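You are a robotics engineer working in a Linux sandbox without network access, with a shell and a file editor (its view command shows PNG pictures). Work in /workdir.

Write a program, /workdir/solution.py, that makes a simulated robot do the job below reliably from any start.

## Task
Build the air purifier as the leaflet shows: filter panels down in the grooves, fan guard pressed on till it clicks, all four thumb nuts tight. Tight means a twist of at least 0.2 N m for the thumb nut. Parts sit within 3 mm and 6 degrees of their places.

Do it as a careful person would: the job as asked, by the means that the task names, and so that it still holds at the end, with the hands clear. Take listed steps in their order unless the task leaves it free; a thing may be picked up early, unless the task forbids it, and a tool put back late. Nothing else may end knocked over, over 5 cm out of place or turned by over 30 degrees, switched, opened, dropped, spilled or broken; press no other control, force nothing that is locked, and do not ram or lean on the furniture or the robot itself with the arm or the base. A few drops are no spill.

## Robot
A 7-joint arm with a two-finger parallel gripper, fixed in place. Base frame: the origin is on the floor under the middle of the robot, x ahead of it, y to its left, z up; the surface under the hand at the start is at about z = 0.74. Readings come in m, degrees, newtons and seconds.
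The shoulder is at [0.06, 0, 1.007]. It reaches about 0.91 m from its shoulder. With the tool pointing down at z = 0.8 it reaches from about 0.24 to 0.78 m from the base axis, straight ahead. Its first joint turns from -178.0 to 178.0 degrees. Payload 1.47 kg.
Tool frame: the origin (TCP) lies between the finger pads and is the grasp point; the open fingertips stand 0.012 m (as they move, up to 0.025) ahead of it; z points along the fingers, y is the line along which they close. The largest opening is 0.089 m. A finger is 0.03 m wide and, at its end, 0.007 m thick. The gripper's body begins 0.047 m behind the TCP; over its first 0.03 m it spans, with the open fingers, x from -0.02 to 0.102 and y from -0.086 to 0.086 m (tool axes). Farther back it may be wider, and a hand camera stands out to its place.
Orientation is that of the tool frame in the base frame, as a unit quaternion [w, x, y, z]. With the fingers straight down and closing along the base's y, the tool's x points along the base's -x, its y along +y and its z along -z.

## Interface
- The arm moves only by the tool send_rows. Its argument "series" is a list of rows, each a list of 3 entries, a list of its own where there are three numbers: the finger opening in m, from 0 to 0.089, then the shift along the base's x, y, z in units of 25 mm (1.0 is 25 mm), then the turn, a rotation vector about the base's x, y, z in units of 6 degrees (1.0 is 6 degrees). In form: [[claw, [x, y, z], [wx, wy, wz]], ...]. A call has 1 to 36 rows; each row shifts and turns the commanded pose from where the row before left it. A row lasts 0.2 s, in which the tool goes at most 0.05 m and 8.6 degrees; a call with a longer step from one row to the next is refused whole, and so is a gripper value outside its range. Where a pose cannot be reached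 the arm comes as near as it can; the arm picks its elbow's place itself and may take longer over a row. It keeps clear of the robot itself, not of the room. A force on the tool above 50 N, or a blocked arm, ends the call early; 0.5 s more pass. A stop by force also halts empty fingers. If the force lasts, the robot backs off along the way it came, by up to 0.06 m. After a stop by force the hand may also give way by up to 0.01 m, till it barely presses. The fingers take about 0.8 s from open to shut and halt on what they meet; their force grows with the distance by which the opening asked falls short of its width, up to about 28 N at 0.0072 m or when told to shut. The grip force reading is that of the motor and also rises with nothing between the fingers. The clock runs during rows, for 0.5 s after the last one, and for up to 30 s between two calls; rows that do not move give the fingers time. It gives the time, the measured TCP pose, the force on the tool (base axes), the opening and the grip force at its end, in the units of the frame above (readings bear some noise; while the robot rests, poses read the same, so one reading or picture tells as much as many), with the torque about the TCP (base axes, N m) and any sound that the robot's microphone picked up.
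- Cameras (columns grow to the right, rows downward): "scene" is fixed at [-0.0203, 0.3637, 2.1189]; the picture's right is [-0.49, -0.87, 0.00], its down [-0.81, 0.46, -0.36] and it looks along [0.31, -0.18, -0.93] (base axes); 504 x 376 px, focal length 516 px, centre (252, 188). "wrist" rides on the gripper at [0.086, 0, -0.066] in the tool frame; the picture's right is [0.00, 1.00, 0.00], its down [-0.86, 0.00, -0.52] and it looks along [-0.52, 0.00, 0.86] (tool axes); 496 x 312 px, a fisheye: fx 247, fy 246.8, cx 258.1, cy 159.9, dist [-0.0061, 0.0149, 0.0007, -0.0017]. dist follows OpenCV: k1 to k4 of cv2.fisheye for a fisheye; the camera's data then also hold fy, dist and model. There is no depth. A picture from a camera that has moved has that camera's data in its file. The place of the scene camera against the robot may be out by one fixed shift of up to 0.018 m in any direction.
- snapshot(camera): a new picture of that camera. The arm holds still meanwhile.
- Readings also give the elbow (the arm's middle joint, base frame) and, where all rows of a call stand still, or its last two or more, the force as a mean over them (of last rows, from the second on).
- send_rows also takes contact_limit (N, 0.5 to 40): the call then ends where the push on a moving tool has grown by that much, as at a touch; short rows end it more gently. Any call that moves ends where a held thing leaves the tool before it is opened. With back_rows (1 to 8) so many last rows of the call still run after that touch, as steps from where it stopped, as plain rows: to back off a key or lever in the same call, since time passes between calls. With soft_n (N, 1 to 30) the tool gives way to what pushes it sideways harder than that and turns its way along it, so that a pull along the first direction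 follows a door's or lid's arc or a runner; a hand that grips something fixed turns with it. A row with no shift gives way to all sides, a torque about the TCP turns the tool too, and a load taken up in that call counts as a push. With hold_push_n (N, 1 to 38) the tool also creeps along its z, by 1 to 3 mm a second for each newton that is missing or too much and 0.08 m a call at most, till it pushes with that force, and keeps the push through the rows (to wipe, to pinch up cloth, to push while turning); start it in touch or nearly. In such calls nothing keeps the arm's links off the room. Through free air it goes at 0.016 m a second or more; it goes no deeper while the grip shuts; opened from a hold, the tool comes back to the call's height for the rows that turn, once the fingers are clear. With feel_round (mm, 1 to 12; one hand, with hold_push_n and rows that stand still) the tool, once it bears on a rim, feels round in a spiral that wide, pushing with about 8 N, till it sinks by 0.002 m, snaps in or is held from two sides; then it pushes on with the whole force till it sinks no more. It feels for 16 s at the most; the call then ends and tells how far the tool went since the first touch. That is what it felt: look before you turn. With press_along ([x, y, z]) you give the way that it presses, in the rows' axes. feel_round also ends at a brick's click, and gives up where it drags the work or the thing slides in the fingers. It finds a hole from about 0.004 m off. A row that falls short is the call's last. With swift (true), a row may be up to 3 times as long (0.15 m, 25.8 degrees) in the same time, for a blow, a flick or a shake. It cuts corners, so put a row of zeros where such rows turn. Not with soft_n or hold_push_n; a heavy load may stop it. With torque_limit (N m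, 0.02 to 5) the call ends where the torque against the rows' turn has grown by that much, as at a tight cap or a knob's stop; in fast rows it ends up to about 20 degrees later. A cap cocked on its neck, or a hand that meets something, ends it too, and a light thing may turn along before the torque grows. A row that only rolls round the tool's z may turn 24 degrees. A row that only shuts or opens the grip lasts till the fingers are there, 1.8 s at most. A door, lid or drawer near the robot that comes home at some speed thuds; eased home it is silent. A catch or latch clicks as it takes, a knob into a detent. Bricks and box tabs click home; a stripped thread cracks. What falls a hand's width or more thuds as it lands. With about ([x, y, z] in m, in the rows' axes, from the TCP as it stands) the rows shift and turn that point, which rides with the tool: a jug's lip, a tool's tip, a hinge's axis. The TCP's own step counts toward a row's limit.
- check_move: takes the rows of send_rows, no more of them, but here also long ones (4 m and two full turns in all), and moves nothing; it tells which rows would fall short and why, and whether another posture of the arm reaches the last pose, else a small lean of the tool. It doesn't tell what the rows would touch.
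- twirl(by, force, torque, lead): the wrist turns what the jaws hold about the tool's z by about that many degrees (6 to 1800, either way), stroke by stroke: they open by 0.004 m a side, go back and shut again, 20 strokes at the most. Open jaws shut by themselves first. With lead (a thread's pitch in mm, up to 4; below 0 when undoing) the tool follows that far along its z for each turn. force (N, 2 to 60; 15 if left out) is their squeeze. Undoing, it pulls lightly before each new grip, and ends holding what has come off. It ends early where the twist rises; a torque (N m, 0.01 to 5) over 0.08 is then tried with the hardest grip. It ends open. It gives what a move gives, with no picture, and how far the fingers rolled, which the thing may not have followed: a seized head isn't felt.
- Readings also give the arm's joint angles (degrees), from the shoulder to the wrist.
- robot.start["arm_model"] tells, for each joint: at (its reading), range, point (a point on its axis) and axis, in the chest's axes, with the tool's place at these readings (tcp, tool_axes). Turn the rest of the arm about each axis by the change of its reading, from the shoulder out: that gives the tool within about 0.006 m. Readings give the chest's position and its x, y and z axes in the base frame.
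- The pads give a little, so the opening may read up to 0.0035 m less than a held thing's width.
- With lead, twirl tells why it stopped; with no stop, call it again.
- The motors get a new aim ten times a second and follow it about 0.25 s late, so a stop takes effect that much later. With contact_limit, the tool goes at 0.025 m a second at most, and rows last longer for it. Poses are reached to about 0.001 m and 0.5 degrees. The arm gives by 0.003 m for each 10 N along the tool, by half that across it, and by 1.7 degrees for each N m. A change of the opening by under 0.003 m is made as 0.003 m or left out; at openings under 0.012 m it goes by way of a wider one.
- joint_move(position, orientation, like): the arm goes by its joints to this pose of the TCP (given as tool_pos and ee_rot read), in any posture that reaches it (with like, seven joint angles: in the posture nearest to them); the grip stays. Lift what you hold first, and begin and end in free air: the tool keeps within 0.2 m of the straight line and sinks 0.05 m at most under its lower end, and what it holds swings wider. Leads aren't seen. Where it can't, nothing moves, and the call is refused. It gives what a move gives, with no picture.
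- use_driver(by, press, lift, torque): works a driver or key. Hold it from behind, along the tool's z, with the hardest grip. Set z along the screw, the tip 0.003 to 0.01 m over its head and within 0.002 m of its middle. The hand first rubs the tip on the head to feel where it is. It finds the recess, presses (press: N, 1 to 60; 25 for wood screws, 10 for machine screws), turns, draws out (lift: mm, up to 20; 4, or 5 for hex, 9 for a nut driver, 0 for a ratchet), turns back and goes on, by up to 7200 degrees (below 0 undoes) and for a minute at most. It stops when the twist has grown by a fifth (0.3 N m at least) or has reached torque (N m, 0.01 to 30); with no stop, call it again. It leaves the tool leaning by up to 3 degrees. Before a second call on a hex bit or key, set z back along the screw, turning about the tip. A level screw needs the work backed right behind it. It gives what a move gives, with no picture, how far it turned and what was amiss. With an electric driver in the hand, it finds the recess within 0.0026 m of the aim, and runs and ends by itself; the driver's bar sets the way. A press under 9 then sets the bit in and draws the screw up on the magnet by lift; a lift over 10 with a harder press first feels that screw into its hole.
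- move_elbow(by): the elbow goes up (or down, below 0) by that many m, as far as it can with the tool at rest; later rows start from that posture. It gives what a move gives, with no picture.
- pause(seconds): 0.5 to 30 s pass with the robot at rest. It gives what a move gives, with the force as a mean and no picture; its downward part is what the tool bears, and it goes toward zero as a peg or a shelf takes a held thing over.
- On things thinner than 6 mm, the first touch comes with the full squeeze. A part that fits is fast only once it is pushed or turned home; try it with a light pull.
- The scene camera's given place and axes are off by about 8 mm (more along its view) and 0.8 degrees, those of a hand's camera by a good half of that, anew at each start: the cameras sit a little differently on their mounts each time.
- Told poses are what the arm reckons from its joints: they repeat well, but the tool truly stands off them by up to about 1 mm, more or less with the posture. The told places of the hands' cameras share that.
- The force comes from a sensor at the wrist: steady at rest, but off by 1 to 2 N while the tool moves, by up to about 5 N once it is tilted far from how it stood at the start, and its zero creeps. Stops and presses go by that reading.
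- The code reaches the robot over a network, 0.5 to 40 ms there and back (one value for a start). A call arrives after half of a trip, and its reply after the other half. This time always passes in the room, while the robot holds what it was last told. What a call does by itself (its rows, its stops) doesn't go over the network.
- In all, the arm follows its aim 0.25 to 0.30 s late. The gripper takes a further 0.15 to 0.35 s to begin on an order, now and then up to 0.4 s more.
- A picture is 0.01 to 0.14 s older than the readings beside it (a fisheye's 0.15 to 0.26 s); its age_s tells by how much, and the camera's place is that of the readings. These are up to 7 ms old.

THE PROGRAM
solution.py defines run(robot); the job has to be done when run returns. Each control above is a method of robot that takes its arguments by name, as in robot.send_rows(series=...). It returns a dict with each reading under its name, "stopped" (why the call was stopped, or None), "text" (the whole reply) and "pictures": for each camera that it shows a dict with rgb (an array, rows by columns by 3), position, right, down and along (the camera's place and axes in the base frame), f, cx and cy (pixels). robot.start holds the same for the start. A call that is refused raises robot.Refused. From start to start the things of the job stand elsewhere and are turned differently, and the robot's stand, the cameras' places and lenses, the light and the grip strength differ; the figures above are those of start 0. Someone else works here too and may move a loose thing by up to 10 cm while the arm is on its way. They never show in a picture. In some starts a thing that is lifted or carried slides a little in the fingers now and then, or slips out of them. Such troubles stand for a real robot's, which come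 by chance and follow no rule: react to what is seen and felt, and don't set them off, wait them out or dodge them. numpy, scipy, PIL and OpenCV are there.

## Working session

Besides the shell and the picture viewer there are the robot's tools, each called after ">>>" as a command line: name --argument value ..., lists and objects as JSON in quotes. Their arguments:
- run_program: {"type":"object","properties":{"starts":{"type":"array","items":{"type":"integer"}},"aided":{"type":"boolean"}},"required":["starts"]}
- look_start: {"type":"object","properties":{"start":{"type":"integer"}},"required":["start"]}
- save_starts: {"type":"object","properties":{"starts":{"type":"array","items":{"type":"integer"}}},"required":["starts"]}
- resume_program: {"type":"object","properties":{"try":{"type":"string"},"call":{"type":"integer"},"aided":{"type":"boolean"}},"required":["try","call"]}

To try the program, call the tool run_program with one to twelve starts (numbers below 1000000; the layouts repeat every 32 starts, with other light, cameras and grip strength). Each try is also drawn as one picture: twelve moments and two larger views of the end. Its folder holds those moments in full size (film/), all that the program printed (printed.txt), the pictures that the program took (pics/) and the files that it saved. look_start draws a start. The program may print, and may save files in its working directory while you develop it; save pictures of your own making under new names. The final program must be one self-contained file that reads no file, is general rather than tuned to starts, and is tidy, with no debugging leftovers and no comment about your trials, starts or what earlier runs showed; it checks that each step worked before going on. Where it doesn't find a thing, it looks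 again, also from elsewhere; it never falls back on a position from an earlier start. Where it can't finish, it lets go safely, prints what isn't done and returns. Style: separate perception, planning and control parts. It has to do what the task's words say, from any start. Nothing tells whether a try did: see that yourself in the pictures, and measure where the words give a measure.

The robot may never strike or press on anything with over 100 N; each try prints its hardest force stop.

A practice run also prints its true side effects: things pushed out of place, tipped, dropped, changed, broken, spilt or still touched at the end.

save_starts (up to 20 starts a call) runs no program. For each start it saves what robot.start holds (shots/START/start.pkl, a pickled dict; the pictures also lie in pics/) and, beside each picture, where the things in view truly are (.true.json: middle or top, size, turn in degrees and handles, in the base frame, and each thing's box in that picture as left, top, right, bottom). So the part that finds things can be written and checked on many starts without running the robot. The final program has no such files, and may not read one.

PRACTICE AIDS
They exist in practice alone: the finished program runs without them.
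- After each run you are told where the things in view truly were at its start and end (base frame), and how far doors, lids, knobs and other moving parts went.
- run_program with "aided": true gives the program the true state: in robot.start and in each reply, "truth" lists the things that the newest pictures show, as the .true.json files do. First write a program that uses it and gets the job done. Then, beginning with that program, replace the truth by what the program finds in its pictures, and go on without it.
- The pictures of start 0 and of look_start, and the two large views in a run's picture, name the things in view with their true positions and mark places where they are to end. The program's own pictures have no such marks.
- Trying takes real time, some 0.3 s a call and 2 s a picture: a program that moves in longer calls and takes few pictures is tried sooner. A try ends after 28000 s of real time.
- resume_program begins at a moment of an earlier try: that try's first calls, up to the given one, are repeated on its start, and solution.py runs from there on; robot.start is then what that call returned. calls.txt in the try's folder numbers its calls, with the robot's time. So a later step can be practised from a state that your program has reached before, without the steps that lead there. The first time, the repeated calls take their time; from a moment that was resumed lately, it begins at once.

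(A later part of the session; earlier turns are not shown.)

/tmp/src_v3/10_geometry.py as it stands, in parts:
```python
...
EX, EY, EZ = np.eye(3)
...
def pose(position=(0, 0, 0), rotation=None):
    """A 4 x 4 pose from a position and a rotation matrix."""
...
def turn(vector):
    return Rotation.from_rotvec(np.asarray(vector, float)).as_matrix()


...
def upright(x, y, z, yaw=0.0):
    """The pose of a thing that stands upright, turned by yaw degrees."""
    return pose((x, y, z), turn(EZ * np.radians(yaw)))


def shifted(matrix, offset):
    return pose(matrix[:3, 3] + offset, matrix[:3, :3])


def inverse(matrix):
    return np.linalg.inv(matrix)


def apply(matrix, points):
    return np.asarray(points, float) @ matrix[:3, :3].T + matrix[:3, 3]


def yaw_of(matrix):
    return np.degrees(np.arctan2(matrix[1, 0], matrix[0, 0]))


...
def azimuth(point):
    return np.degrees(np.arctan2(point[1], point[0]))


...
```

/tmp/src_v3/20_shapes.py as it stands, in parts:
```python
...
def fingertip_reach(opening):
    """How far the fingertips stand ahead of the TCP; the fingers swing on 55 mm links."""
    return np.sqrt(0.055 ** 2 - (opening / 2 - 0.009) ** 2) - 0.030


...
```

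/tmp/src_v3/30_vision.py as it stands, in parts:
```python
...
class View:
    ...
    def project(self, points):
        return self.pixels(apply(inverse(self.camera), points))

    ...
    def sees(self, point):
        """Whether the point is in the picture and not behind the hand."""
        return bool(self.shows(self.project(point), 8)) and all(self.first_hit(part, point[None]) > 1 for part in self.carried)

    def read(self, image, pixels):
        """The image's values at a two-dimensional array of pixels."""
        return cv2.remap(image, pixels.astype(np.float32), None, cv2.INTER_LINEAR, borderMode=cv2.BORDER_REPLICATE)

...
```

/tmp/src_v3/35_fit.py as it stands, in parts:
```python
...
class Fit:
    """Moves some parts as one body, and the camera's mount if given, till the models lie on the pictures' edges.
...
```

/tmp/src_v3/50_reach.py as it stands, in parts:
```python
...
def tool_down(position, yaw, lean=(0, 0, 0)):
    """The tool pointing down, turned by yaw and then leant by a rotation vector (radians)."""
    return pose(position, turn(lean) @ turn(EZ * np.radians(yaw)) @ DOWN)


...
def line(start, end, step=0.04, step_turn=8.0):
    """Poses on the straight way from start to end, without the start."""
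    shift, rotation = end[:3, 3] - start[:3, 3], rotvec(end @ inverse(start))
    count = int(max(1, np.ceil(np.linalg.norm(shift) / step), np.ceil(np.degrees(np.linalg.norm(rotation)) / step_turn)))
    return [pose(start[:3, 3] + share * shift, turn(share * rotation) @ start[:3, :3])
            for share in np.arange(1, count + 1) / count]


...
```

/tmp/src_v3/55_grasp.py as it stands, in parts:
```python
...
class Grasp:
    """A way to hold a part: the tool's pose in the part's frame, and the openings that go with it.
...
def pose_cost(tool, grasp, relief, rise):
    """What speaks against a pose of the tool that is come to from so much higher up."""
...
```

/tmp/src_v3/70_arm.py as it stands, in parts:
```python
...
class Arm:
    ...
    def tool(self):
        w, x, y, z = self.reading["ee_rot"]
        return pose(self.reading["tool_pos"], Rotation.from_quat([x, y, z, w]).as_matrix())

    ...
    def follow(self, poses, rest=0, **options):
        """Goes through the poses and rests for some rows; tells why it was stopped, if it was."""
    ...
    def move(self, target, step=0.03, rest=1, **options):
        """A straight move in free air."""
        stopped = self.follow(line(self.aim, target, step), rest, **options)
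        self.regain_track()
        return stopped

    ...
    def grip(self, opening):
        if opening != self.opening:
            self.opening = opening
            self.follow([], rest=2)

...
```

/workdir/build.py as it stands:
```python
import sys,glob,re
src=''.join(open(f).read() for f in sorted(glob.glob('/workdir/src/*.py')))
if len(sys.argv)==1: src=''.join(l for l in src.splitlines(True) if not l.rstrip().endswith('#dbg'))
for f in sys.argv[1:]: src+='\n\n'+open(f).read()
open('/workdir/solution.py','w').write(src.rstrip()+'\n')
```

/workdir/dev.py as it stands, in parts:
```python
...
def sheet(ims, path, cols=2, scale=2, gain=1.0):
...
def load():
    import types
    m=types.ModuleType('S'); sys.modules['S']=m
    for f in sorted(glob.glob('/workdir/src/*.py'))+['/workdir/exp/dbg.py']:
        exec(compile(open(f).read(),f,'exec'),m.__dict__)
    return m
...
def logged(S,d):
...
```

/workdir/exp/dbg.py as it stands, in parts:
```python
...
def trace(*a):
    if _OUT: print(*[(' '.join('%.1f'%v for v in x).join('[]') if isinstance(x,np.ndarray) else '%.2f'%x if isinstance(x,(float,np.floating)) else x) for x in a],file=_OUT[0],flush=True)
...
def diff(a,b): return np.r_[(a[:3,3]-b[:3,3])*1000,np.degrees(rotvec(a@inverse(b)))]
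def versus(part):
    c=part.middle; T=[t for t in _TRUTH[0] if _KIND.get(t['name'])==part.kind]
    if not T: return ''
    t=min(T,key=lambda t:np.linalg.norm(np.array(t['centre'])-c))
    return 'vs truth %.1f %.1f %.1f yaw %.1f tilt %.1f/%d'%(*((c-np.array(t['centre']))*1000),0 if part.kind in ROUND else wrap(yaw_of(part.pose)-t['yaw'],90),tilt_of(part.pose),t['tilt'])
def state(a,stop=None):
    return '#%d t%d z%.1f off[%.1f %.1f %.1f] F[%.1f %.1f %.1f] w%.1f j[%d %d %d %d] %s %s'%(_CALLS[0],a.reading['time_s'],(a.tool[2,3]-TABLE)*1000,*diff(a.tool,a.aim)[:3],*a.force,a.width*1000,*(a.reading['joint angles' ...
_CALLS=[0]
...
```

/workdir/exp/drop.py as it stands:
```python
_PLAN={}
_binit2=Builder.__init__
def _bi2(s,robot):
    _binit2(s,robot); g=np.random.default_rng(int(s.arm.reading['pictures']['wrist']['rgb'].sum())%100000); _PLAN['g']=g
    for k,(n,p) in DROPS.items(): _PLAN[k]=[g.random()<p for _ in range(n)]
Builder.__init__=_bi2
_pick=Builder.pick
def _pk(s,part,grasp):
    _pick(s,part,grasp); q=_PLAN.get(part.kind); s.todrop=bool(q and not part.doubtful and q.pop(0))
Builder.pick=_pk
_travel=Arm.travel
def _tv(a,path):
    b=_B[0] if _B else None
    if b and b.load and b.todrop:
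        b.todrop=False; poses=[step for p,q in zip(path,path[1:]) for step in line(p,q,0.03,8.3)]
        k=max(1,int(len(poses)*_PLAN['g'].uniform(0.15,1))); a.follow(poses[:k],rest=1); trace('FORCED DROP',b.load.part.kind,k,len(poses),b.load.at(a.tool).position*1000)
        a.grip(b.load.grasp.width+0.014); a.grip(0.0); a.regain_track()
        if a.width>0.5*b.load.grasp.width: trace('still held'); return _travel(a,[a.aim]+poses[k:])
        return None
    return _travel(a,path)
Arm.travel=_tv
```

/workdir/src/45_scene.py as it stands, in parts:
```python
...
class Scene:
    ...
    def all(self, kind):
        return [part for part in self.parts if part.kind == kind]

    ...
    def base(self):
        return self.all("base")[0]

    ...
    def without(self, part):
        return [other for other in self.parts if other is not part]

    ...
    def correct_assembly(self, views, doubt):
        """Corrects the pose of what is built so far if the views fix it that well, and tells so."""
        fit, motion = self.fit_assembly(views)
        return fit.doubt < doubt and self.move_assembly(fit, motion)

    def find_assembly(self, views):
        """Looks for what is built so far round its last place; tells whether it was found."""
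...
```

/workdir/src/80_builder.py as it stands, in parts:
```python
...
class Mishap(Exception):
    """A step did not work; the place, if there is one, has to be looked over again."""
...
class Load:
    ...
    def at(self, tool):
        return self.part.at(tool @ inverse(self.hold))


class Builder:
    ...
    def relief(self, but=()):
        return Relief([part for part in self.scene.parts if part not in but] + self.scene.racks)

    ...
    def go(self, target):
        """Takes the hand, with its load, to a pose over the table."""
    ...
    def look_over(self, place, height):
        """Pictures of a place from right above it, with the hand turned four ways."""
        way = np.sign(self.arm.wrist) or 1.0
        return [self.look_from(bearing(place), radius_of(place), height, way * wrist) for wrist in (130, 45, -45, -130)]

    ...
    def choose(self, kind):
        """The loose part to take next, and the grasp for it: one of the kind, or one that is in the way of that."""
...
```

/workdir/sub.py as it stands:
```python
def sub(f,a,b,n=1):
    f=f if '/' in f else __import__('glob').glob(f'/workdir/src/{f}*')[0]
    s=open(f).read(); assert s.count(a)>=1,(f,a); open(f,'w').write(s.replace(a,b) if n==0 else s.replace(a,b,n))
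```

```bash
cd /workdir && cat > tmp/py.py <<'E'
import pickle,numpy as np,glob,sys
out=[]
for d in sorted(glob.glob('runs/0*')):
    if d[5:8] not in sys.argv[1:]: continue
    try: L=pickle.load(open(d+'/log.pkl','rb'))['log']
    except Exception: continue
    posts={}; base=None; hist=[]
    for e in L:
        for t in e['truth']:
            if t['name']=='purifier base': base=t
        for t in e['truth']:
            if t['name']=='corner post' and base and abs(t['centre'][2]-0.81)<0.002:
                v=np.array(t['centre'][:2])-base['centre'][:2]
                if abs(np.linalg.norm(v)-0.0933)<0.004:
                    k=int(((np.degrees(np.arctan2(v[1],v[0]))-base['yaw'])%360)//90); y=int((t['yaw']-base['yaw']+45)%90-45)
                    h=posts.setdefault(k,[])
                    if not h or abs(h[-1][1]-y)>=2: h.append((e['call'],y))
    print(d[5:],[ '>'.join(str(y) for c,y in h) for k,h in sorted(posts.items())])
E
python tmp/py.py 017 024 025; sed -n 280,353p runs/025_start104/out.txt | grep -v anyhow | cut -c1-150
```

```text
017_start0 ['0>2>0', '1>-1', '1>-1', '1>-1>1>-1']
017_start10 ['0', '0>-2', '0', '0']
017_start11 ['0', '0', '0', '0>2']
017_start12 ['0', '0>2', '0', '0']
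017_start13 ['1', '0', '0', '0']
017_start2 ['0>-4>0', '0>2>-1', '0>4>1', '0>-2']
017_start3 ['0', '0', '0>2>0', '0>2']
017_start4 ['0>-2', '0>-4>0', '0', '0>-2']
017_start5 ['0', '0', '0', '0']
017_start6 ['0>-3', '0', '0', '1>-3>1']
017_start7 ['0', '0>-2', '0', '0']
017_start8 ['0', '0', '0>-2', '0']
024_start64 ['0', '1', '1', '1>-1']
024_start65 ['0', '0>-6>-4', '0', '0>3']
024_start66 ['1>3', '0', '0>-4', '0']
024_start67 ['1', '0', '0>2', '0']
024_start68 ['-1', '0', '0', '-1']
024_start69 ['0', '0>2>0', '0', '0']
024_start70 ['0>-2', '0', '0>-3>-1', '0']
024_start71 ['0', '0', '0', '-1']
024_start72 ['0', '0', '0>-4', '0']
024_start74 ['-1', '0>3>0', '0', '0']
024_start76 ['0>-4', '0', '0', '0>-3']
024_start77 ['1', '1', '0', '0>3>0']
025_start100 ['0>-2', '-1>1', '0', '0']
025_start101 ['0', '0>2', '0', '0>2>0']
025_start102 ['0', '0>-3', '0', '0']
025_start103 ['0', '0', '-1', '-1']
025_start104 ['0>-10', '0>-2', '0>-2', '0']
025_start105 ['1', '1>5>0', '0', '1']
025_start96 ['0', '1', '1', '0']
025_start97 ['0', '0', '0', '0']
025_start98 ['0', '0>3', '0>-2', '0']
025_start99 ['1', '0>2>-1', '0>-2', '0']
STEP panel 167
 go #168 t366 z230.8 off[-0.0 0.1 0.2] F[0.5 -0.1 0.8] w28.1 j[99 13 -22 126]  
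 go #171 t372 z230.6 off[-0.2 0.2 0.0] F[0.6 0.1 0.6] w88.9 j[92 13 -15 42]  
 go #173 t375 z230.6 off[0.3 -0.1 0.0] F[0.5 -0.0 0.7] w88.9 j[82 12 -4 -45]  
 go #175 t379 z230.5 off[-0.0 0.1 -0.1] F[0.5 -0.0 0.9] w88.9 j[76 12 1 -129]  
 examined panel 1 [164.8 525.9 789.3] vs truth 0.8 -0.1 0.3 yaw 0.4 tilt 5.4/5
panel 7.93 [163.9 530.0 745.1] tilt 5.41 lean [5.1 -5.9 0.0]
 go #178 t393 z139.2 off[-0.3 -0.0 -0.0] F[0.3 0.2 0.8] w27.7 j[87 11 -6 -4]  
  confirm panel 0.77 97 [-0.5 -0.2 0.0 0.0 0.0 -0.0] vs truth 0.2 -0.2 0.3 yaw 0.4 tilt 5.4/5
 down #181 t397 z95.4 off[0.3 0.1 0.3] F[0.0 -0.1 1.3] w27.7 j[86 15 -6 -4]  
  confirm panel 0.81 101 [-0.2 0.5 0.0 -0.0 0.0 -0.0] vs truth 0.1 0.2 0.3 yaw 0.4 tilt 5.4/5
 shut #183 t398 z95.4 off[-3.5 0.8 0.3] F[-2.1 -0.2 1.0] w13.0 j[85 15 -5 -4]  
  hold [-0.3 1.8 0.7 -7.0 -0.2 -0.0] vs truth 2.1 0.3 0.1 yaw -0.3 tilt 7.2/6
 go #184 t403 z229.3 off[0.3 0.1 -0.1] F[0.7 0.1 0.1] w11.9 j[68 26 -9 -53]  
  held 1 1.00 48 [0.0 0.3 0.3 -0.1 -0.0 -0.0] vs truth 0.8 -1.0 0.4 yaw -0.6 tilt 0.1/1
  assembly 0.68 394 0.14 [-0.0 -0.8 -0.7 0.0 0.0 -0.1] vs truth 0.7 -0.7 -0.9 yaw -0.3 tilt 0.0/0
  held 1 0.98 46 [0.0 0.0 -0.1 -0.0 -0.0 -0.0] vs truth 1.3 -0.8 0.4 yaw -0.6 tilt 0.1/1
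 lowered #190 t417 z117.5 off[0.6 0.1 0.0] F[0.2 -0.3 1.4] w11.9 j[69 32 -10 -55] stopped in row 14: touch 
```

```bash
cd /workdir && python - <<'E'
from sub import sub
sub('45','''IN_SEAT =''','''ON_ROD = np.array([0.0007, 0.0007, 1e-5, 1e-5, 1e-5, 0.2])
IN_SEAT =''')
sub('45','''    def fit_assembly(''','''    def twist_of(self, post, views):
        """By how many degrees the views show a built-in post turned on its rod."""
        trials = [post.at(post.pose @ upright(0, 0, 0, yaw)) for yaw in (0, 6, -6)]
        fits = [Fit([trial], views, self.without(post), (4, 3, 2), ON_ROD) for trial in trials]
        fit, trial = max(zip(fits, trials), key=lambda pair: pair[0].agreeing)
        trace("  twist", fit.agreement, fit.expected, diff(trial.pose, post.pose), versus(trial))  #dbg
        return yaw_of(inverse(post.pose) @ trial.pose)

    def fit_assembly(''')
sub('55','''def free_spot(''','''def plan_squaring(post, base, relief):
    """A pose of the shut hand beside the top of one of a post's two outer faces, and the way out of that face."""
    outward, shut = np.sign(apply(inverse(base.pose), post.position)), Grasp(np.eye(4), 0.0, 0.0, 0.0)
    level = post.position + (0.081 + fingertip_reach(0.0)) * EZ
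    options = [(tool_down(level + 0.029 * face, azimuth(face) + side), face)
               for face in (base.pose[:3, :3] * outward).T[:2] for side in (90, -90)]
    return min(options, key=lambda option: pose_cost(option[0], shut, relief, 0.035))


def free_spot(''')
sub('80','''    def come_over(''','''    def square(self, post):
        """Turns a post back on its rod by a light push of a finger's flat back."""
        arm = self.arm
        beside, face = plan_squaring(post, self.scene.base, self.relief())
        arm.grip(0.0)
        self.go(shifted(beside, 0.035 * EZ))
        if not arm.follow(line(arm.aim, beside, 0.004), rest=2, contact_limit=4):
            arm.follow(line(arm.aim, shifted(beside, -0.011 * face), 0.0005), contact_limit=2)
            trace(" squared", (arm.tool[:3, 3] - beside[:3, 3]) @ face * 1000, state(arm))  #dbg
            arm.move(beside)
        arm.move(shifted(beside, 0.035 * EZ), step=0.01)

    def square_posts(self):
        """Looks whether the posts have been turned on their rods, and sets them square."""
        scene = self.scene
        for _ in range(3):
            views = self.look_over(scene.base.position, 1.0)
            if not scene.correct_assembly(views, 0.0005) and not scene.find_assembly(views):
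                raise Mishap("the base is not where it was", scene.base.position)
            turned = [post for post in scene.all("post") if abs(scene.twist_of(post, views)) > MOST_TWIST]
            if not turned:
                return
            for post in turned:
                self.square(post)

    def come_over(''')
sub('80','''SPARE_STEPS = 12
''','''MOST_TWIST = 3.5                                             # of a post on its rod, in degrees
SPARE_STEPS = 12
''')
sub('80','''        else:
            part, grasp = self.choose(kind)
''','''        else:
            if kind == "deck":
                self.square_posts()
            part, grasp = self.choose(kind)
''')
E
cat > exp/tw.py <<'E'
_sq=Builder.square_posts
def _sqp(s):
    if not hasattr(s,'twisted'):
        s.twisted=1; g=np.random.default_rng(_CALLS[0])
        for p in s.scene.all('post')[:3]:
            a=s.arm; beside,face=plan_squaring(p,s.scene.base,s.relief()); y=g.choice([-1,1])*g.uniform(6,14)
            R=pose(p.position,turn(EZ*np.radians(y)))@pose(-p.position); beside=R@shifted(beside,0.002*face); face=R[:3,:3]@face
            a.grip(0.0); s.go(shifted(beside,0.035*EZ)); a.move(beside,step=0.006); a.follow(line(a.aim,shifted(beside,-0.013*face),0.0005),contact_limit=2); a.move(beside); a.move(shifted(beside,0.035*EZ)); trace('FORCED TWIST',y)
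    _sq(s)
Builder.square_posts=_sqp
E
cat > exp/cfg.py <<'E'
DROPS=dict(post=(2,.6),nut=(3,.45),deck=(1,.5),fan=(1,.5),guard=(1,.5))
E
python build.py exp/dbg.py exp/cfg.py exp/drop.py exp/tw.py && python -c "import solution" && python lint.py
```

```text
shadows beside square
unused local None withdraw
unused local None run
shadows beside _sqp
lines 2312 longest 391
```

```bash
cd /workdir && python - <<'E'
import re
f='src/80_builder.py'; s=open(f).read(); a=s.index('    def square(self'); b=s.index('    def square_posts')
s=s[:a]+s[a:b].replace('beside','ready')+s[b:]; open(f,'w').write(s)
E
python build.py exp/dbg.py exp/cfg.py exp/drop.py exp/tw.py && python -c "import solution" && echo ok
```

```text
ok
```

>>> run_program --starts '[106,107,108,109,110,111,128,131]' --aided true

```text
start 106: the program ran to its end; ended at 1243 s after 569 calls; force stops 0; side effects: none; picture: runs/026_start106/film.png
truly, at the start (base frame, m): purifier base middle [0.409, 0.222, 0.807], turned -116.0 degrees; corner post middle [0.389, 0.578, 0.785], turned -31.0 degrees; corner post middle [0.656, 0.386, 0.785], turned 95.0 degrees; corner post middle [0.616, 0.533, 0.785], turned -42.0 degrees; corner post middle [0.641, 0.625, 0.785], turned 68.0 degrees; filter panel middle [0.384, 0.415, 0.794], turned -90.0 degrees; filter panel middle [0.444, 0.415, 0.794], turned -90.0 degrees; filter panel middle [0.504, 0.415, 0.794], turned -90.0 degrees; filter panel middle [0.564, 0.415, 0.794], turned -90.0 degrees; fan deck middle [0.527, -0.031, 0.755], turned -84.0 degrees; fan unit middle [0.357, 0.006, 0.756], turned 49.0 degrees; fan guard middle [0.342, -0.228, 0.766], turned 0.0 degrees; thumb nut middle [0.614, -0.16, 0.748], turned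 8.0 degrees; thumb nut middle [0.322, -0.115, 0.748], turned 100.0 degrees; thumb nut middle [0.622, 0.129, 0.748], turned 5.0 degrees; thumb nut middle [0.622, -0.302, 0.748], turned -21.0 degrees
truly, at the end (base frame, m): purifier base middle [0.409, 0.222, 0.807], turned -116.0 degrees; corner post middle [0.321, 0.193, 0.81], turned 154.0 degrees; corner post middle [0.439, 0.135, 0.81], turned -24.0 degrees; filter panel middle [0.468, 0.194, 0.809], turned -116.0 degrees; filter panel middle [0.38, 0.163, 0.809], turned 154.0 degrees; fan deck middle [0.409, 0.223, 0.87], turned -26.0 degrees; fan unit middle [0.306, -0.053, 0.756], turned -120.0 degrees; fan guard middle [0.342, -0.228, 0.766], turned 0.0 degrees; thumb nut middle [0.614, -0.16, 0.748], turned 8.0 degrees; thumb nut middle [0.322, -0.115, 0.748], turned 100.0 degrees; thumb nut middle [0.622, 0.129, 0.748], turned 5.0 degrees; thumb nut middle [0.622, -0.302, 0.748], turned -21.0 degrees
Stopped: no fan was found
Not done: fan unit, fan guard, thumb nuts

start 107: the program ran to its end; ended at 1914 s after 610 calls; force stops 0; side effects: none; picture: runs/026_start107/film.png
truly, at the start (base frame, m): purifier base middle [0.59, 0.021, 0.807], turned -172.0 degrees; corner post middle [0.5, 0.188, 0.785], turned -28.0 degrees; corner post middle [0.646, 0.438, 0.785], turned -20.0 degrees; corner post middle [0.422, 0.477, 0.785], turned 171.0 degrees; corner post middle [0.48, 0.48, 0.785], turned -177.0 degrees; filter panel middle [0.44, 0.295, 0.794], turned -89.0 degrees; filter panel middle [0.5, 0.296, 0.794], turned -89.0 degrees; filter panel middle [0.56, 0.297, 0.794], turned -89.0 degrees; filter panel middle [0.62, 0.298, 0.794], turned -89.0 degrees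; fan deck middle [0.646, -0.181, 0.755], turned -91.0 degrees; fan unit middle [0.407, 0.13, 0.756], turned -91.0 degrees; fan guard middle [0.457, -0.301, 0.766], turned 176.0 degrees; thumb nut middle [0.64, -0.3, 0.748], turned 33.0 degrees; thumb nut middle [0.736, -0.378, 0.748], turned 107.0 degrees; thumb nut middle [0.414, -0.026, 0.748], turned -89.0 degrees; thumb nut middle [0.529, -0.423, 0.748], turned -62.0 degrees
truly, at the end (base frame, m): purifier base middle [0.59, 0.021, 0.807], turned -171.0 degrees; corner post middle [0.515, 0.076, 0.81], turned 99.0 degrees; corner post middle [0.535, -0.055, 0.81], turned -172.0 degrees; filter panel middle [0.525, 0.011, 0.809], turned 98.0 degrees; fan deck middle [0.589, 0.021, 0.87], turned -81.0 degrees; fan unit middle [0.59, 0.021, 0.881], turned -142.0 degrees; fan guard middle [0.589, 0.021, 0.891], turned -146.0 degrees; thumb nut middle [0.515, 0.076, 0.871], turned -147.0 degrees; thumb nut middle [0.645, 0.096, 0.871], turned -119.0 degrees; thumb nut middle [0.665, -0.035, 0.871], turned -70.0 degrees; thumb nut middle [0.534, -0.054, 0.871], turned -34.0 degrees; filter holder middle [0.53, 0.297, 0.754], turned -89.0 degrees; leaflet middle [0.887, 0.118, 0.873], turned -97.0 degrees
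The air purifier is built.

start 108: the program ran to its end; ended at 1702 s after 536 calls; force stops 0; side effects: none; picture: runs/026_start108/film.png
truly, at the start (base frame, m): purifier base middle [0.411, 0.137, 0.807], turned -100.0 degrees; corner post middle [0.453, 0.476, 0.785], turned 44.0 degrees; corner post middle [0.53, 0.434, 0.785], turned 22.0 degrees; corner post middle [0.587, 0.511, 0.785], turned 118.0 degrees; corner post middle [0.679, 0.329, 0.785], turned 78.0 degrees; filter panel middle [0.418, 0.321, 0.794], turned -90.0 degrees; filter panel middle [0.478, 0.32, 0.794], turned -90.0 degrees; filter panel middle [0.538, 0.32, 0.794], turned -90.0 degrees; filter panel middle [0.598, 0.32, 0.794], turned -90.0 degrees; fan deck middle [0.552, -0.136, 0.755], turned -91.0 degrees; fan unit middle [0.346, -0.091, 0.756], turned 49.0 degrees; fan guard middle [0.376, -0.232, 0.766], turned -87.0 degrees; thumb nut middle [0.514, -0.329, 0.748], turned -61.0 degrees; thumb nut middle [0.408, -0.33, 0.748], turned 73.0 degrees; thumb nut middle [0.626, -0.01, 0.748], turned 169.0 degrees; thumb nut middle [0.559, -0.407, 0.748], turned 163.0 degrees
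truly, at the end (base frame, m): purifier base middle [0.411, 0.136, 0.807], turned -100.0 degrees; corner post middle [0.357, 0.213, 0.81], turned 169.0 degrees; filter panel middle [0.346, 0.148, 0.809], turned -100.0 degrees; fan deck middle [0.411, 0.136, 0.87], turned -100.0 degrees; fan unit middle [0.412, 0.135, 0.881], turned 99.0 degrees; fan guard middle [0.411, 0.136, 0.891], turned -37.0 degrees; thumb nut middle [0.487, 0.19, 0.871], turned 25.0 degrees; thumb nut middle [0.358, 0.213, 0.871], turned 147.0 degrees; thumb nut middle [0.334, 0.083, 0.871], turned -41.0 degrees; thumb nut middle [0.464, 0.06, 0.871], turned -155.0 degrees; filter holder middle [0.508, 0.32, 0.754], turned -90.0 degrees
The air purifier is built.

start 109: the program ran to its end; ended at 1945 s after 633 calls; force stops 0; side effects: none; picture: runs/026_start109/film.png
truly, at the start (base frame, m): purifier base middle [0.479, 0.199, 0.807], turned 54.0 degrees; corner post middle [0.349, 0.446, 0.785], turned -109.0 degrees; corner post middle [0.409, 0.578, 0.785], turned 157.0 degrees; corner post middle [0.429, 0.652, 0.785], turned 56.0 degrees; corner post middle [0.648, 0.233, 0.785], turned -157.0 degrees; filter panel middle [0.434, 0.439, 0.794], turned -102.0 degrees; filter panel middle [0.493, 0.427, 0.794], turned -102.0 degrees; filter panel middle [0.552, 0.415, 0.794], turned -102.0 degrees; filter panel middle [0.611, 0.403, 0.794], turned -102.0 degrees; fan deck middle [0.625, -0.041, 0.755], turned -81.0 degrees; fan unit middle [0.398, -0.013, 0.756], turned -159.0 degrees; fan guard middle [0.41, -0.155, 0.766], turned -157.0 degrees; thumb nut middle [0.65, -0.235, 0.748], turned -97.0 degrees; thumb nut middle [0.363, -0.266,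 0.748], turned -120.0 degrees; thumb nut middle [0.591, -0.268, 0.748], turned 91.0 degrees; thumb nut middle [0.578, -0.185, 0.748], turned -153.0 degrees
truly, at the end (base frame, m): purifier base middle [0.478, 0.2, 0.807], turned 55.0 degrees; corner post middle [0.462, 0.292, 0.81], turned -125.0 degrees; corner post middle [0.57, 0.215, 0.81], turned 57.0 degrees; corner post middle [0.494, 0.108, 0.81], turned 143.0 degrees; filter panel middle [0.44, 0.146, 0.809], turned 145.0 degrees; filter panel middle [0.516, 0.253, 0.809], turned 145.0 degrees; fan deck middle [0.477, 0.2, 0.87], turned -35.0 degrees; fan unit middle [0.477, 0.2, 0.881], turned -75.0 degrees; fan guard middle [0.477, 0.2, 0.891], turned -103.0 degrees; thumb nut middle [0.385, 0.184, 0.871], turned -64.0 degrees; thumb nut middle [0.462, 0.292, 0.871], turned -51.0 degrees; thumb nut middle [0.57, 0.215, 0.871], turned 136.0 degrees; thumb nut middle [0.493, 0.108, 0.871], turned -142.0 degrees; leaflet middle [0.798, 0.307, 0.873], turned -87.0 degrees; filter holder middle [0.523, 0.421, 0.754], turned -102.0 degrees
The air purifier is built.

start 110: the program ran to its end; ended at 1992 s after 682 calls; force stops 0; side effects: none; picture: runs/026_start110/film.png
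truly, at the start (base frame, m): purifier base middle [0.462, 0.223, 0.807], turned -24.0 degrees; corner post middle [0.55, 0.665, 0.785], turned 50.0 degrees; corner post middle [0.485, 0.622, 0.785], turned -30.0 degrees; corner post middle [0.372, 0.592, 0.785], turned 167.0 degrees; corner post middle [0.614, 0.654, 0.785], turned -109.0 degrees; filter panel middle [0.448, 0.463, 0.794], turned -91.0 degrees; filter panel middle [0.508, 0.463, 0.794], turned -91.0 degrees; filter panel middle [0.568, 0.462, 0.794], turned -91.0 degrees; filter panel middle [0.628, 0.461, 0.794], turned -91.0 degrees; fan deck middle [0.578, -0.087, 0.755], turned -103.0 degrees; fan unit middle [0.381, 0.026, 0.756], turned -99.0 degrees; fan guard middle [0.356, -0.133, 0.766], turned -70.0 degrees; thumb nut middle [0.527, -0.285, 0.748], turned -97.0 degrees; thumb nut middle [0.465, -0.249, 0.748], turned -131.0 degrees; thumb nut middle [0.727, -0.116, 0.748], turned 81.0 degrees; thumb nut middle [0.688, -0.291, 0.748], turned -82.0 degrees
truly, at the end (base frame, m): purifier base middle [0.462, 0.223, 0.807], turned -25.0 degrees; corner post middle [0.374, 0.191, 0.81], turned -26.0 degrees; corner post middle [0.495, 0.136, 0.81], turned 154.0 degrees; filter panel middle [0.434, 0.163, 0.809], turned 156.0 degrees; fan deck middle [0.462, 0.222, 0.87], turned -25.0 degrees; fan unit middle [0.463, 0.222, 0.881], turned 6.0 degrees; fan guard middle [0.462, 0.222, 0.891], turned -4.0 degrees; thumb nut middle [0.494, 0.136, 0.871], turned 4.0 degrees; thumb nut middle [0.429, 0.311, 0.871], turned -88.0 degrees; thumb nut middle [0.374, 0.19, 0.871], turned 150.0 degrees; thumb nut middle [0.549, 0.256, 0.871], turned -41.0 degrees; leaflet middle [0.848, 0.151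, 0.873], turned -100.0 degrees; filter holder middle [0.538, 0.462, 0.754], turned -91.0 degrees
The air purifier is built.

start 111: the program ran to its end; ended at 1851 s after 607 calls; force stops 0; side effects: none; picture: runs/026_start111/film.png
truly, at the start (base frame, m): purifier base middle [0.341, 0.035, 0.807], turned 118.0 degrees; corner post middle [0.454, 0.358, 0.785], turned -42.0 degrees; corner post middle [0.265, 0.373, 0.785], turned -174.0 degrees; corner post middle [0.566, 0.371, 0.785], turned -147.0 degrees; corner post middle [0.509, 0.205, 0.785], turned -107.0 degrees; filter panel middle [0.265, 0.25, 0.794], turned -88.0 degrees; filter panel middle [0.325, 0.252, 0.794], turned -88.0 degrees; filter panel middle [0.385, 0.254, 0.794], turned -88.0 degrees; filter panel middle [0.445, 0.256, 0.794], turned -88.0 degrees; fan deck middle [0.476, -0.185, 0.755], turned -85.0 degrees; fan unit middle [0.542, 0.043, 0.756], turned -72.0 degrees; fan guard middle [0.286, -0.292, 0.766], turned 88.0 degrees; thumb nut middle [0.437, -0.416, 0.748], turned -5.0 degrees; thumb nut middle [0.454, -0.354, 0.748], turned -75.0 degrees; thumb nut middle [0.305, -0.153, 0.748], turned 101.0 degrees; thumb nut middle [0.712, -0.212, 0.748], turned 19.0 degrees
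truly, at the end (base frame, m): purifier base middle [0.34, 0.035, 0.807], turned 118.0 degrees; corner post middle [0.251, 0.063, 0.81], turned 116.0 degrees; corner post middle [0.43, 0.009, 0.81], turned -61.0 degrees; corner post middle [0.368, 0.124, 0.81], turned -62.0 degrees; filter panel middle [0.399, 0.066, 0.809], turned 118.0 degrees; fan deck middle [0.34, 0.036, 0.87], turned -62.0 degrees; fan unit middle [0.34, 0.036, 0.881], turned -103.0 degrees; fan guard middle [0.34, 0.036, 0.891], turned 147.0 degrees; thumb nut middle [0.43, 0.008, 0.871], turned 19.0 degrees; thumb nut middle [0.313, -0.054, 0.871], turned -68.0 degrees; thumb nut middle [0.367, 0.124, 0.871], turned -154.0 degrees; thumb nut middle [0.251, 0.062, 0.871], turned 17.0 degrees; filter holder middle [0.354, 0.253, 0.754], turned -88.0 degrees; leaflet middle [0.745, 0.105, 0.873], turned -83.0 degrees
The air purifier is built.

start 128: the program ran to its end; ended at 1190 s after 490 calls; force stops 0; side effects: none; picture: runs/026_start128/film.png
truly, at the start (base frame, m): purifier base middle [0.487, 0.154, 0.807], turned -38.0 degrees; corner post middle [0.445, 0.524, 0.785], turned -14.0 degrees; corner post middle [0.287, 0.484, 0.785], turned 28.0 degrees; corner post middle [0.331, 0.291, 0.785], turned -116.0 degrees; corner post middle [0.323, 0.384, 0.785], turned 175.0 degrees; filter panel middle [0.385, 0.398, 0.794], turned -85.0 degrees; filter panel middle [0.444, 0.403, 0.794], turned -85.0 degrees; filter panel middle [0.504, 0.409, 0.794], turned -85.0 degrees; filter panel middle [0.564, 0.415, 0.794], turned -85.0 degrees; fan deck middle [0.527, -0.08, 0.755], turned -88.0 degrees; fan unit middle [0.334, -0.064, 0.756], turned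 -102.0 degrees; fan guard middle [0.379, -0.255, 0.766], turned 118.0 degrees; thumb nut middle [0.54, -0.213, 0.748], turned -178.0 degrees; thumb nut middle [0.468, -0.408, 0.748], turned -112.0 degrees; thumb nut middle [0.49, -0.232, 0.748], turned -61.0 degrees; thumb nut middle [0.671, -0.304, 0.748], turned 95.0 degrees
truly, at the end (base frame, m): purifier base middle [0.487, 0.154, 0.807], turned -38.0 degrees; corner post middle [0.475, 0.246, 0.81], turned -34.0 degrees; corner post middle [0.58, 0.165, 0.81], turned 55.0 degrees; corner post middle [0.395, 0.141, 0.81], turned -124.0 degrees; corner post middle [0.499, 0.061, 0.81], turned 143.0 degrees; filter panel middle [0.435, 0.194, 0.809], turned -128.0 degrees; filter panel middle [0.54, 0.113, 0.809], turned -128.0 degrees; filter panel middle [0.447, 0.101, 0.809], turned 142.0 degrees; filter panel middle [0.527, 0.205, 0.809], turned 142.0 degrees; fan deck middle [0.482, 0.155, 0.889], turned -39.0 degrees; fan unit middle [0.334, -0.064, 0.756], turned -102.0 degrees; fan guard middle [0.379, -0.255, 0.766], turned 118.0 degrees; thumb nut middle [0.54, -0.213, 0.748], turned -178.0 degrees; thumb nut middle [0.468, -0.408, 0.748], turned -112.0 degrees; thumb nut middle [0.49, -0.232, 0.748], turned -61.0 degrees; leaflet middle [0.74, 0.241, 0.873], turned -92.0 degrees
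Stopped: the base is not where it was
Not done: fan deck, fan unit, fan guard, thumb nuts

start 131: the program ran to its end; ended at 1856 s after 612 calls; force stops 0; side effects: none; picture: runs/026_start131/film.png
truly, at the start (base frame, m): purifier base middle [0.369, 0.086, 0.807], turned 89.0 degrees; corner post middle [0.328, 0.348, 0.785], turned -61.0 degrees; corner post middle [0.716, 0.355, 0.785], turned 74.0 degrees; corner post middle [0.537, 0.398, 0.785], turned 73.0 degrees; corner post middle [0.62, 0.41, 0.785], turned 96.0 degrees; filter panel middle [0.42, 0.283, 0.794], turned -96.0 degrees; filter panel middle [0.479, 0.276, 0.794], turned -96.0 degrees; filter panel middle [0.539, 0.27, 0.794], turned -96.0 degrees; filter panel middle [0.599, 0.263, 0.794], turned -96.0 degrees; fan deck middle [0.526, -0.132, 0.755], turned -58.0 degrees; fan unit middle [0.549, 0.114, 0.756], turned -57.0 degrees; fan guard middle [0.323, -0.216, 0.766], turned 10.0 degrees; thumb nut middle [0.463, -0.467, 0.748], turned -143.0 degrees; thumb nut middle [0.333, -0.396, 0.748], turned 93.0 degrees; thumb nut middle [0.528, -0.478, 0.748], turned -7.0 degrees; thumb nut middle [0.509, -0.376, 0.748], turned -108.0 degrees
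truly, at the end (base frame, m): purifier base middle [0.367, 0.084, 0.807], turned 88.0 degrees; corner post middle [0.436, 0.147, 0.81], turned 90.0 degrees; corner post middle [0.431, 0.015, 0.81], turned 85.0 degrees; filter panel middle [0.302, 0.085, 0.809], turned -92.0 degrees; filter panel middle [0.434, 0.081, 0.809], turned -93.0 degrees; fan deck middle [0.368, 0.083, 0.87], turned -2.0 degrees; fan unit middle [0.368, 0.082, 0.881], turned -90.0 degrees; fan guard middle [0.368, 0.083, 0.891], turned 68.0 degrees; thumb nut middle [0.436, 0.147, 0.871], turned -110.0 degrees; thumb nut middle [0.304, 0.152, 0.871], turned 167.0 degrees; thumb nut middle [0.431, 0.015, 0.871], turned 17.0 degrees; thumb nut middle [0.299, 0.02, 0.871], turned -73.0 degrees; leaflet middle [0.765, 0.01, 0.873], turned -88.0 degrees; filter holder middle [0.509, 0.273, 0.754], turned -96.0 degrees
The air purifier is built.
```

```bash
cd /workdir; for s in 106 107 108 109 110 111 128 131; do echo "== $s: $(grep -h 'FORCED DROP' runs/026_start$s/out.txt | awk '{printf "%s ",$3}') | $(grep -h MISHAP runs/026_start$s/out.txt | grep -v slipped | sort | uniq -c | tr -s ' ' | tr '\n' ';')"; python - <<E
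import re
o=[]
for l in open('runs/026_start$s/out.txt'):
    if l.startswith('  twist'):
        m=re.match(r'  twist (\S+) \S+ \[(.*)\] vs truth .* yaw (\S+)',l); d=float(m[2].split()[-1]); o.append('%.1f(%.1f)'%(d,d-float(m[3])))
    elif l.startswith(' squared'): o.append('SQ'+l.split()[1])
print('  ',' '.join(o[:30]))
E
done
```

```text
== 106: deck fan  |  8 MISHAP no fan was found; 3 MISHAP there is no fan where there seemed to be one;
   4.8(4.5) -0.1(-0.5) 2.9(1.5) -3.3(-3.5) SQ-7.05 -0.0(0.7) 0.3(-0.3) 2.7(1.7) -2.8(-3.3) -0.4(0.5) 0.4(-0.5) 3.5(1.6) -3.8(-3.5) SQ-8.59 0.2(0.6) -0.3(-0.3) 3.0(1.6) 0.2(0.7)
== 107: post nut nut  | 
   4.4(4.5) 3.8(3.5) 2.4(2.5) -0.6(-0.6) SQ-7.42 SQ-7.38 0.4(0.4) 0.1(-0.5) 2.4(2.4) -0.3(-0.6)
== 108: post deck nut  | 
   4.4(3.4) 0.0(0.4) 2.6(2.5) -1.0(-0.6) SQ-8.63 0.3(0.4) 0.1(0.4) 2.6(2.4) -0.6(-0.6) 0.5(0.4) 0.1(0.4) 2.6(2.4) -0.7(-0.6)
== 109: post post deck guard  | 
   -4.7(-4.4) 2.6(2.7) -1.4(-1.4) -1.3(-1.4) SQ-7.75 -0.3(-0.4) 2.1(2.5) -1.3(-1.4) -1.4(-1.4) -0.4(-0.4) 2.5(2.6) -1.4(-1.4) -1.2(-1.4)
== 110: post deck fan nut  | 
   3.9(3.8) -2.2(-1.2) 0.4(-0.2) -1.0(-1.2) SQ-7.89 0.4(0.9) -1.3(-1.2) 0.3(-0.2) -1.1(-1.2) 0.6(0.8) -1.3(-1.1) 0.0(-0.2) -0.9(-1.1)
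== 111: post post  |  1 MISHAP the fingers did not find the panel;
   -2.5(-2.8) 0.4(0.3) -6.4(-6.7) -0.9(-0.7) SQ-7.42 -2.6(-2.8) 0.3(0.2) 0.3(0.2) -0.9(-0.8)
== 128: post post deck  |  14 MISHAP the base is not where it was;
   2.9(3.4) 3.0(3.5) -0.2(0.5) 2.6(2.4)
== 131: post post nut  | 
   -2.9(-3.2) -0.1(-0.2) 2.9(1.8) 0.1(-0.2)
```

```bash
cd /workdir && grep -A45 "FORCED DROP fan" runs/026_start106/out.txt | grep -v " go #\|confirm\|assembly" | cut -c1-150 | head -24; python - <<'E'
import pickle,numpy as np
from dev import *
L=pickle.load(open('runs/026_start106/log.pkl','rb'))['log']
print([t for t in L[-1]['truth']+L[-5]['truth']+L[-9]['truth'] if t['name']=='fan unit'][:1])
S=load(); V=logged(S,'026_start106'); c=np.array([0.306,-0.053,0.756]); ims=[]
for k,v in list(V.items())[-22:]:
    if v.sees(c):
        x,y=v.project(c).astype(int); im=np.pad(v.rgb,((60,60),(60,60),(0,0)))[y:y+120,x:x+120]; ims.append(im)
sheet(ims[:8],'tmp/v.png',cols=4,scale=2,gain=1.3)
E
```

```text
FORCED DROP fan 20 25 [407.3 146.3 908.7]
MISHAP the fan has slipped out of the fingers
    fan 0.29 0.32 [302.0 -67.2 740.0]
    fan 0.09 0.05 [218.6 -166.2 740.0]
    fan 0.09 0.11 [214.7 164.5 740.0]
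    fan 0.08 0.11 [217.5 51.0 740.0]
    fan 0.07 0.05 [246.1 106.1 740.0]
  sits fan 0.32 297 [-0.6 -0.8 3.3 0.0 0.0 -0.0] vs truth 100.9 275.0 129.0 yaw 0.0 tilt 0.0/180
    anyhow fan True 0 0.27 83 [301.1 -64.4 757.0] vs truth -4.9 -11.4 1.0 yaw 0.0 tilt 0.0/180
    anyhow fan True 0 0.25 78 [300.9 -63.7 757.0] vs truth -5.1 -10.7 1.0 yaw 0.0 tilt 0.0/180
    anyhow fan True 0 0.14 60 [278.6 -47.0 756.2] vs truth -27.4 6.0 0.2 yaw 0.0 tilt 0.0/180
    anyhow fan True 0 0.08 33 [240.9 -47.1 756.7] vs truth -65.1 5.9 0.7 yaw 0.0 tilt 0.0/180
    anyhow fan True 0 0.12 51 [255.8 -43.6 756.6] vs truth -50.2 9.4 0.6 yaw 0.0 tilt 0.0/180
    anyhow fan True 0 0.06 29 [238.1 -23.0 756.6] vs truth -67.9 30.0 0.6 yaw 0.0 tilt 0.0/180
    anyhow fan True 0 0.05 23 [231.5 -23.8 756.6] vs truth -74.5 29.2 0.6 yaw 0.0 tilt 0.0/180
    anyhow fan True 0 0.06 27 [215.5 -25.5 756.8] vs truth -90.5 27.5 0.8 yaw 0.0 tilt 0.0/180
    anyhow fan True 0 0.05 22 [215.7 -9.8 756.6] vs truth -90.3 43.2 0.6 yaw 0.0 tilt 0.0/180
    anyhow fan True 0 0.11 44 [257.2 -66.7 756.5] vs truth -48.8 -13.7 0.5 yaw 0.0 tilt 0.0/180
    anyhow fan True 0 0.08 35 [240.6 -47.2 756.8] vs truth -65.4 5.8 0.8 yaw 0.0 tilt 0.0/180
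    anyhow fan True 0 0.04 17 [238.9 -61.8 756.6] vs truth -67.1 -8.8 0.6 yaw 0.0 tilt 0.0/180
    anyhow fan True 0 0.04 8 [212.7 288.6 756.6] vs truth -93.3 341.6 0.6 yaw 0.0 tilt 0.0/180
    anyhow fan True 0 0.06 10 [217.0 305.5 756.6] vs truth -89.0 358.5 0.6 yaw 0.0 tilt 0.0/180
    anyhow fan True 0 0.12 36 [216.0 -105.3 756.6] vs truth -90.0 -52.3 0.6 yaw 0.0 tilt 0.0/180
    anyhow fan True 0 0.11 23 [212.7 376.7 756.6] vs truth -93.3 429.7 0.6 yaw 0.0 tilt 0.0/180
[{'name': 'fan unit', 'centre': [0.306, -0.053, 0.756], 'size': [0.088, 0.088, 0.033], 'yaw': -120.0, 'tilt': 180, 'foot_top_z': [0.74, 0.773]}]
```

View /workdir/tmp/v.png

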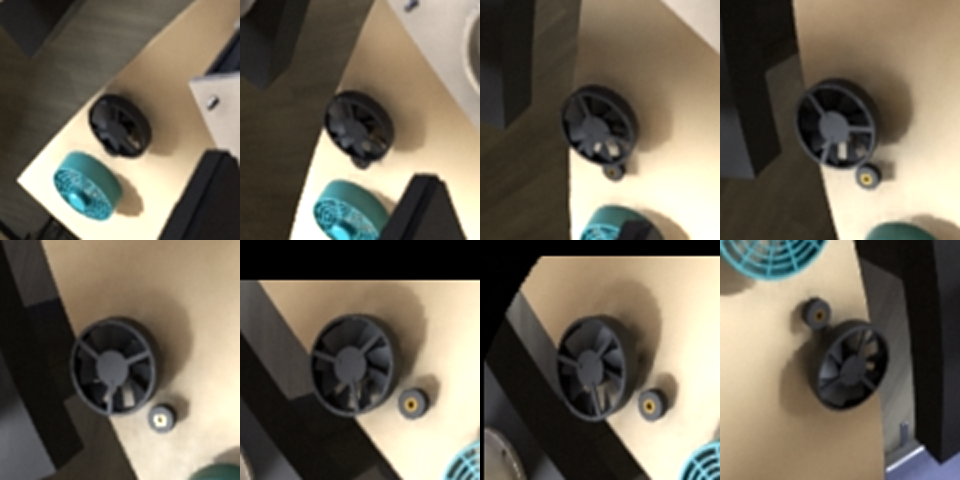

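```bash
cd /workdir && ls src && wc -l src/* && cp -r src /tmp/src_v4 && cat build.py && cat lint.py
```

```text
10_geometry.py
20_shapes.py
30_vision.py
35_fit.py
40_find.py
42_fallen.py
45_scene.py
50_reach.py
55_grasp.py
70_arm.py
80_builder.py
99_run.py
    92 src/10_geometry.py
   314 src/20_shapes.py
   147 src/30_vision.py
    82 src/35_fit.py
   200 src/40_find.py
   152 src/42_fallen.py
   194 src/45_scene.py
   100 src/50_reach.py
   311 src/55_grasp.py
   126 src/70_arm.py
   498 src/80_builder.py
    11 src/99_run.py
  2227 total
import sys,glob,re
src=''.join(open(f).read() for f in sorted(glob.glob('/workdir/src/*.py')))
if len(sys.argv)==1: src=''.join(l for l in src.splitlines(True) if not l.rstrip().endswith('#dbg'))
for f in sys.argv[1:]: src+='\n\n'+open(f).read()
open('/workdir/solution.py','w').write(src.rstrip()+'\n')
import ast,sys,builtins,re
src=open('solution.py').read(); t=ast.parse(src)
def stores(n): return {y.id for y in ast.walk(n) if isinstance(y,ast.Name) and isinstance(y.ctx,ast.Store)}|{y.arg for y in ast.walk(n) if isinstance(y,ast.arg)}|{y.name for y in ast.walk(n) if isinstance(y,(ast.FunctionDef,ast.ExceptHandler)) and y is not n}
def loads(n): return {y.id for y in ast.walk(n) if isinstance(y,ast.Name) and isinstance(y.ctx,ast.Load)}
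top=set()
for n in t.body:
    if isinstance(n,(ast.FunctionDef,ast.ClassDef)): top.add(n.name)
    elif isinstance(n,ast.Assign):
        for x in n.targets: top|=stores(x)
    elif isinstance(n,(ast.Import,ast.ImportFrom)): top|={(a.asname or a.name) for a in n.names}
F=[f for n in t.body for f in ([n] if isinstance(n,ast.FunctionDef) else n.body if isinstance(n,ast.ClassDef) else []) if isinstance(f,ast.FunctionDef)]
for f in F:
    for n in loads(f)-stores(f)-top-set(dir(builtins)): print('undefined',n,f.name)
    for n in stores(f)-loads(f)-{'_','self'}: print('unused local',n,f.name)
    for n in stores(f)&top: print('shadows',n,f.name)
for n in sorted(top|{f.name for f in F}):
    if len(re.findall(r'\b'+n+r'\b',src))<2 and not n.startswith('__') and n!='run': print('unused',n)
print('lines',src.count('\n'),'longest',max(map(len,src.splitlines())))
```

```bash
cd /workdir && cat src/9*
```

```text
def run(robot):
    builder = Builder(robot)
    for stage in (builder.build, builder.withdraw):
        try:
            stage()
        except (Mishap, robot.Refused) as trouble:
            print("Stopped:", trouble)
    undone = [name for kind, name in NAMES.items() if not builder.done(kind)]
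    print("Not done: " + ", ".join(undone) if undone else "The air purifier is built.")
```

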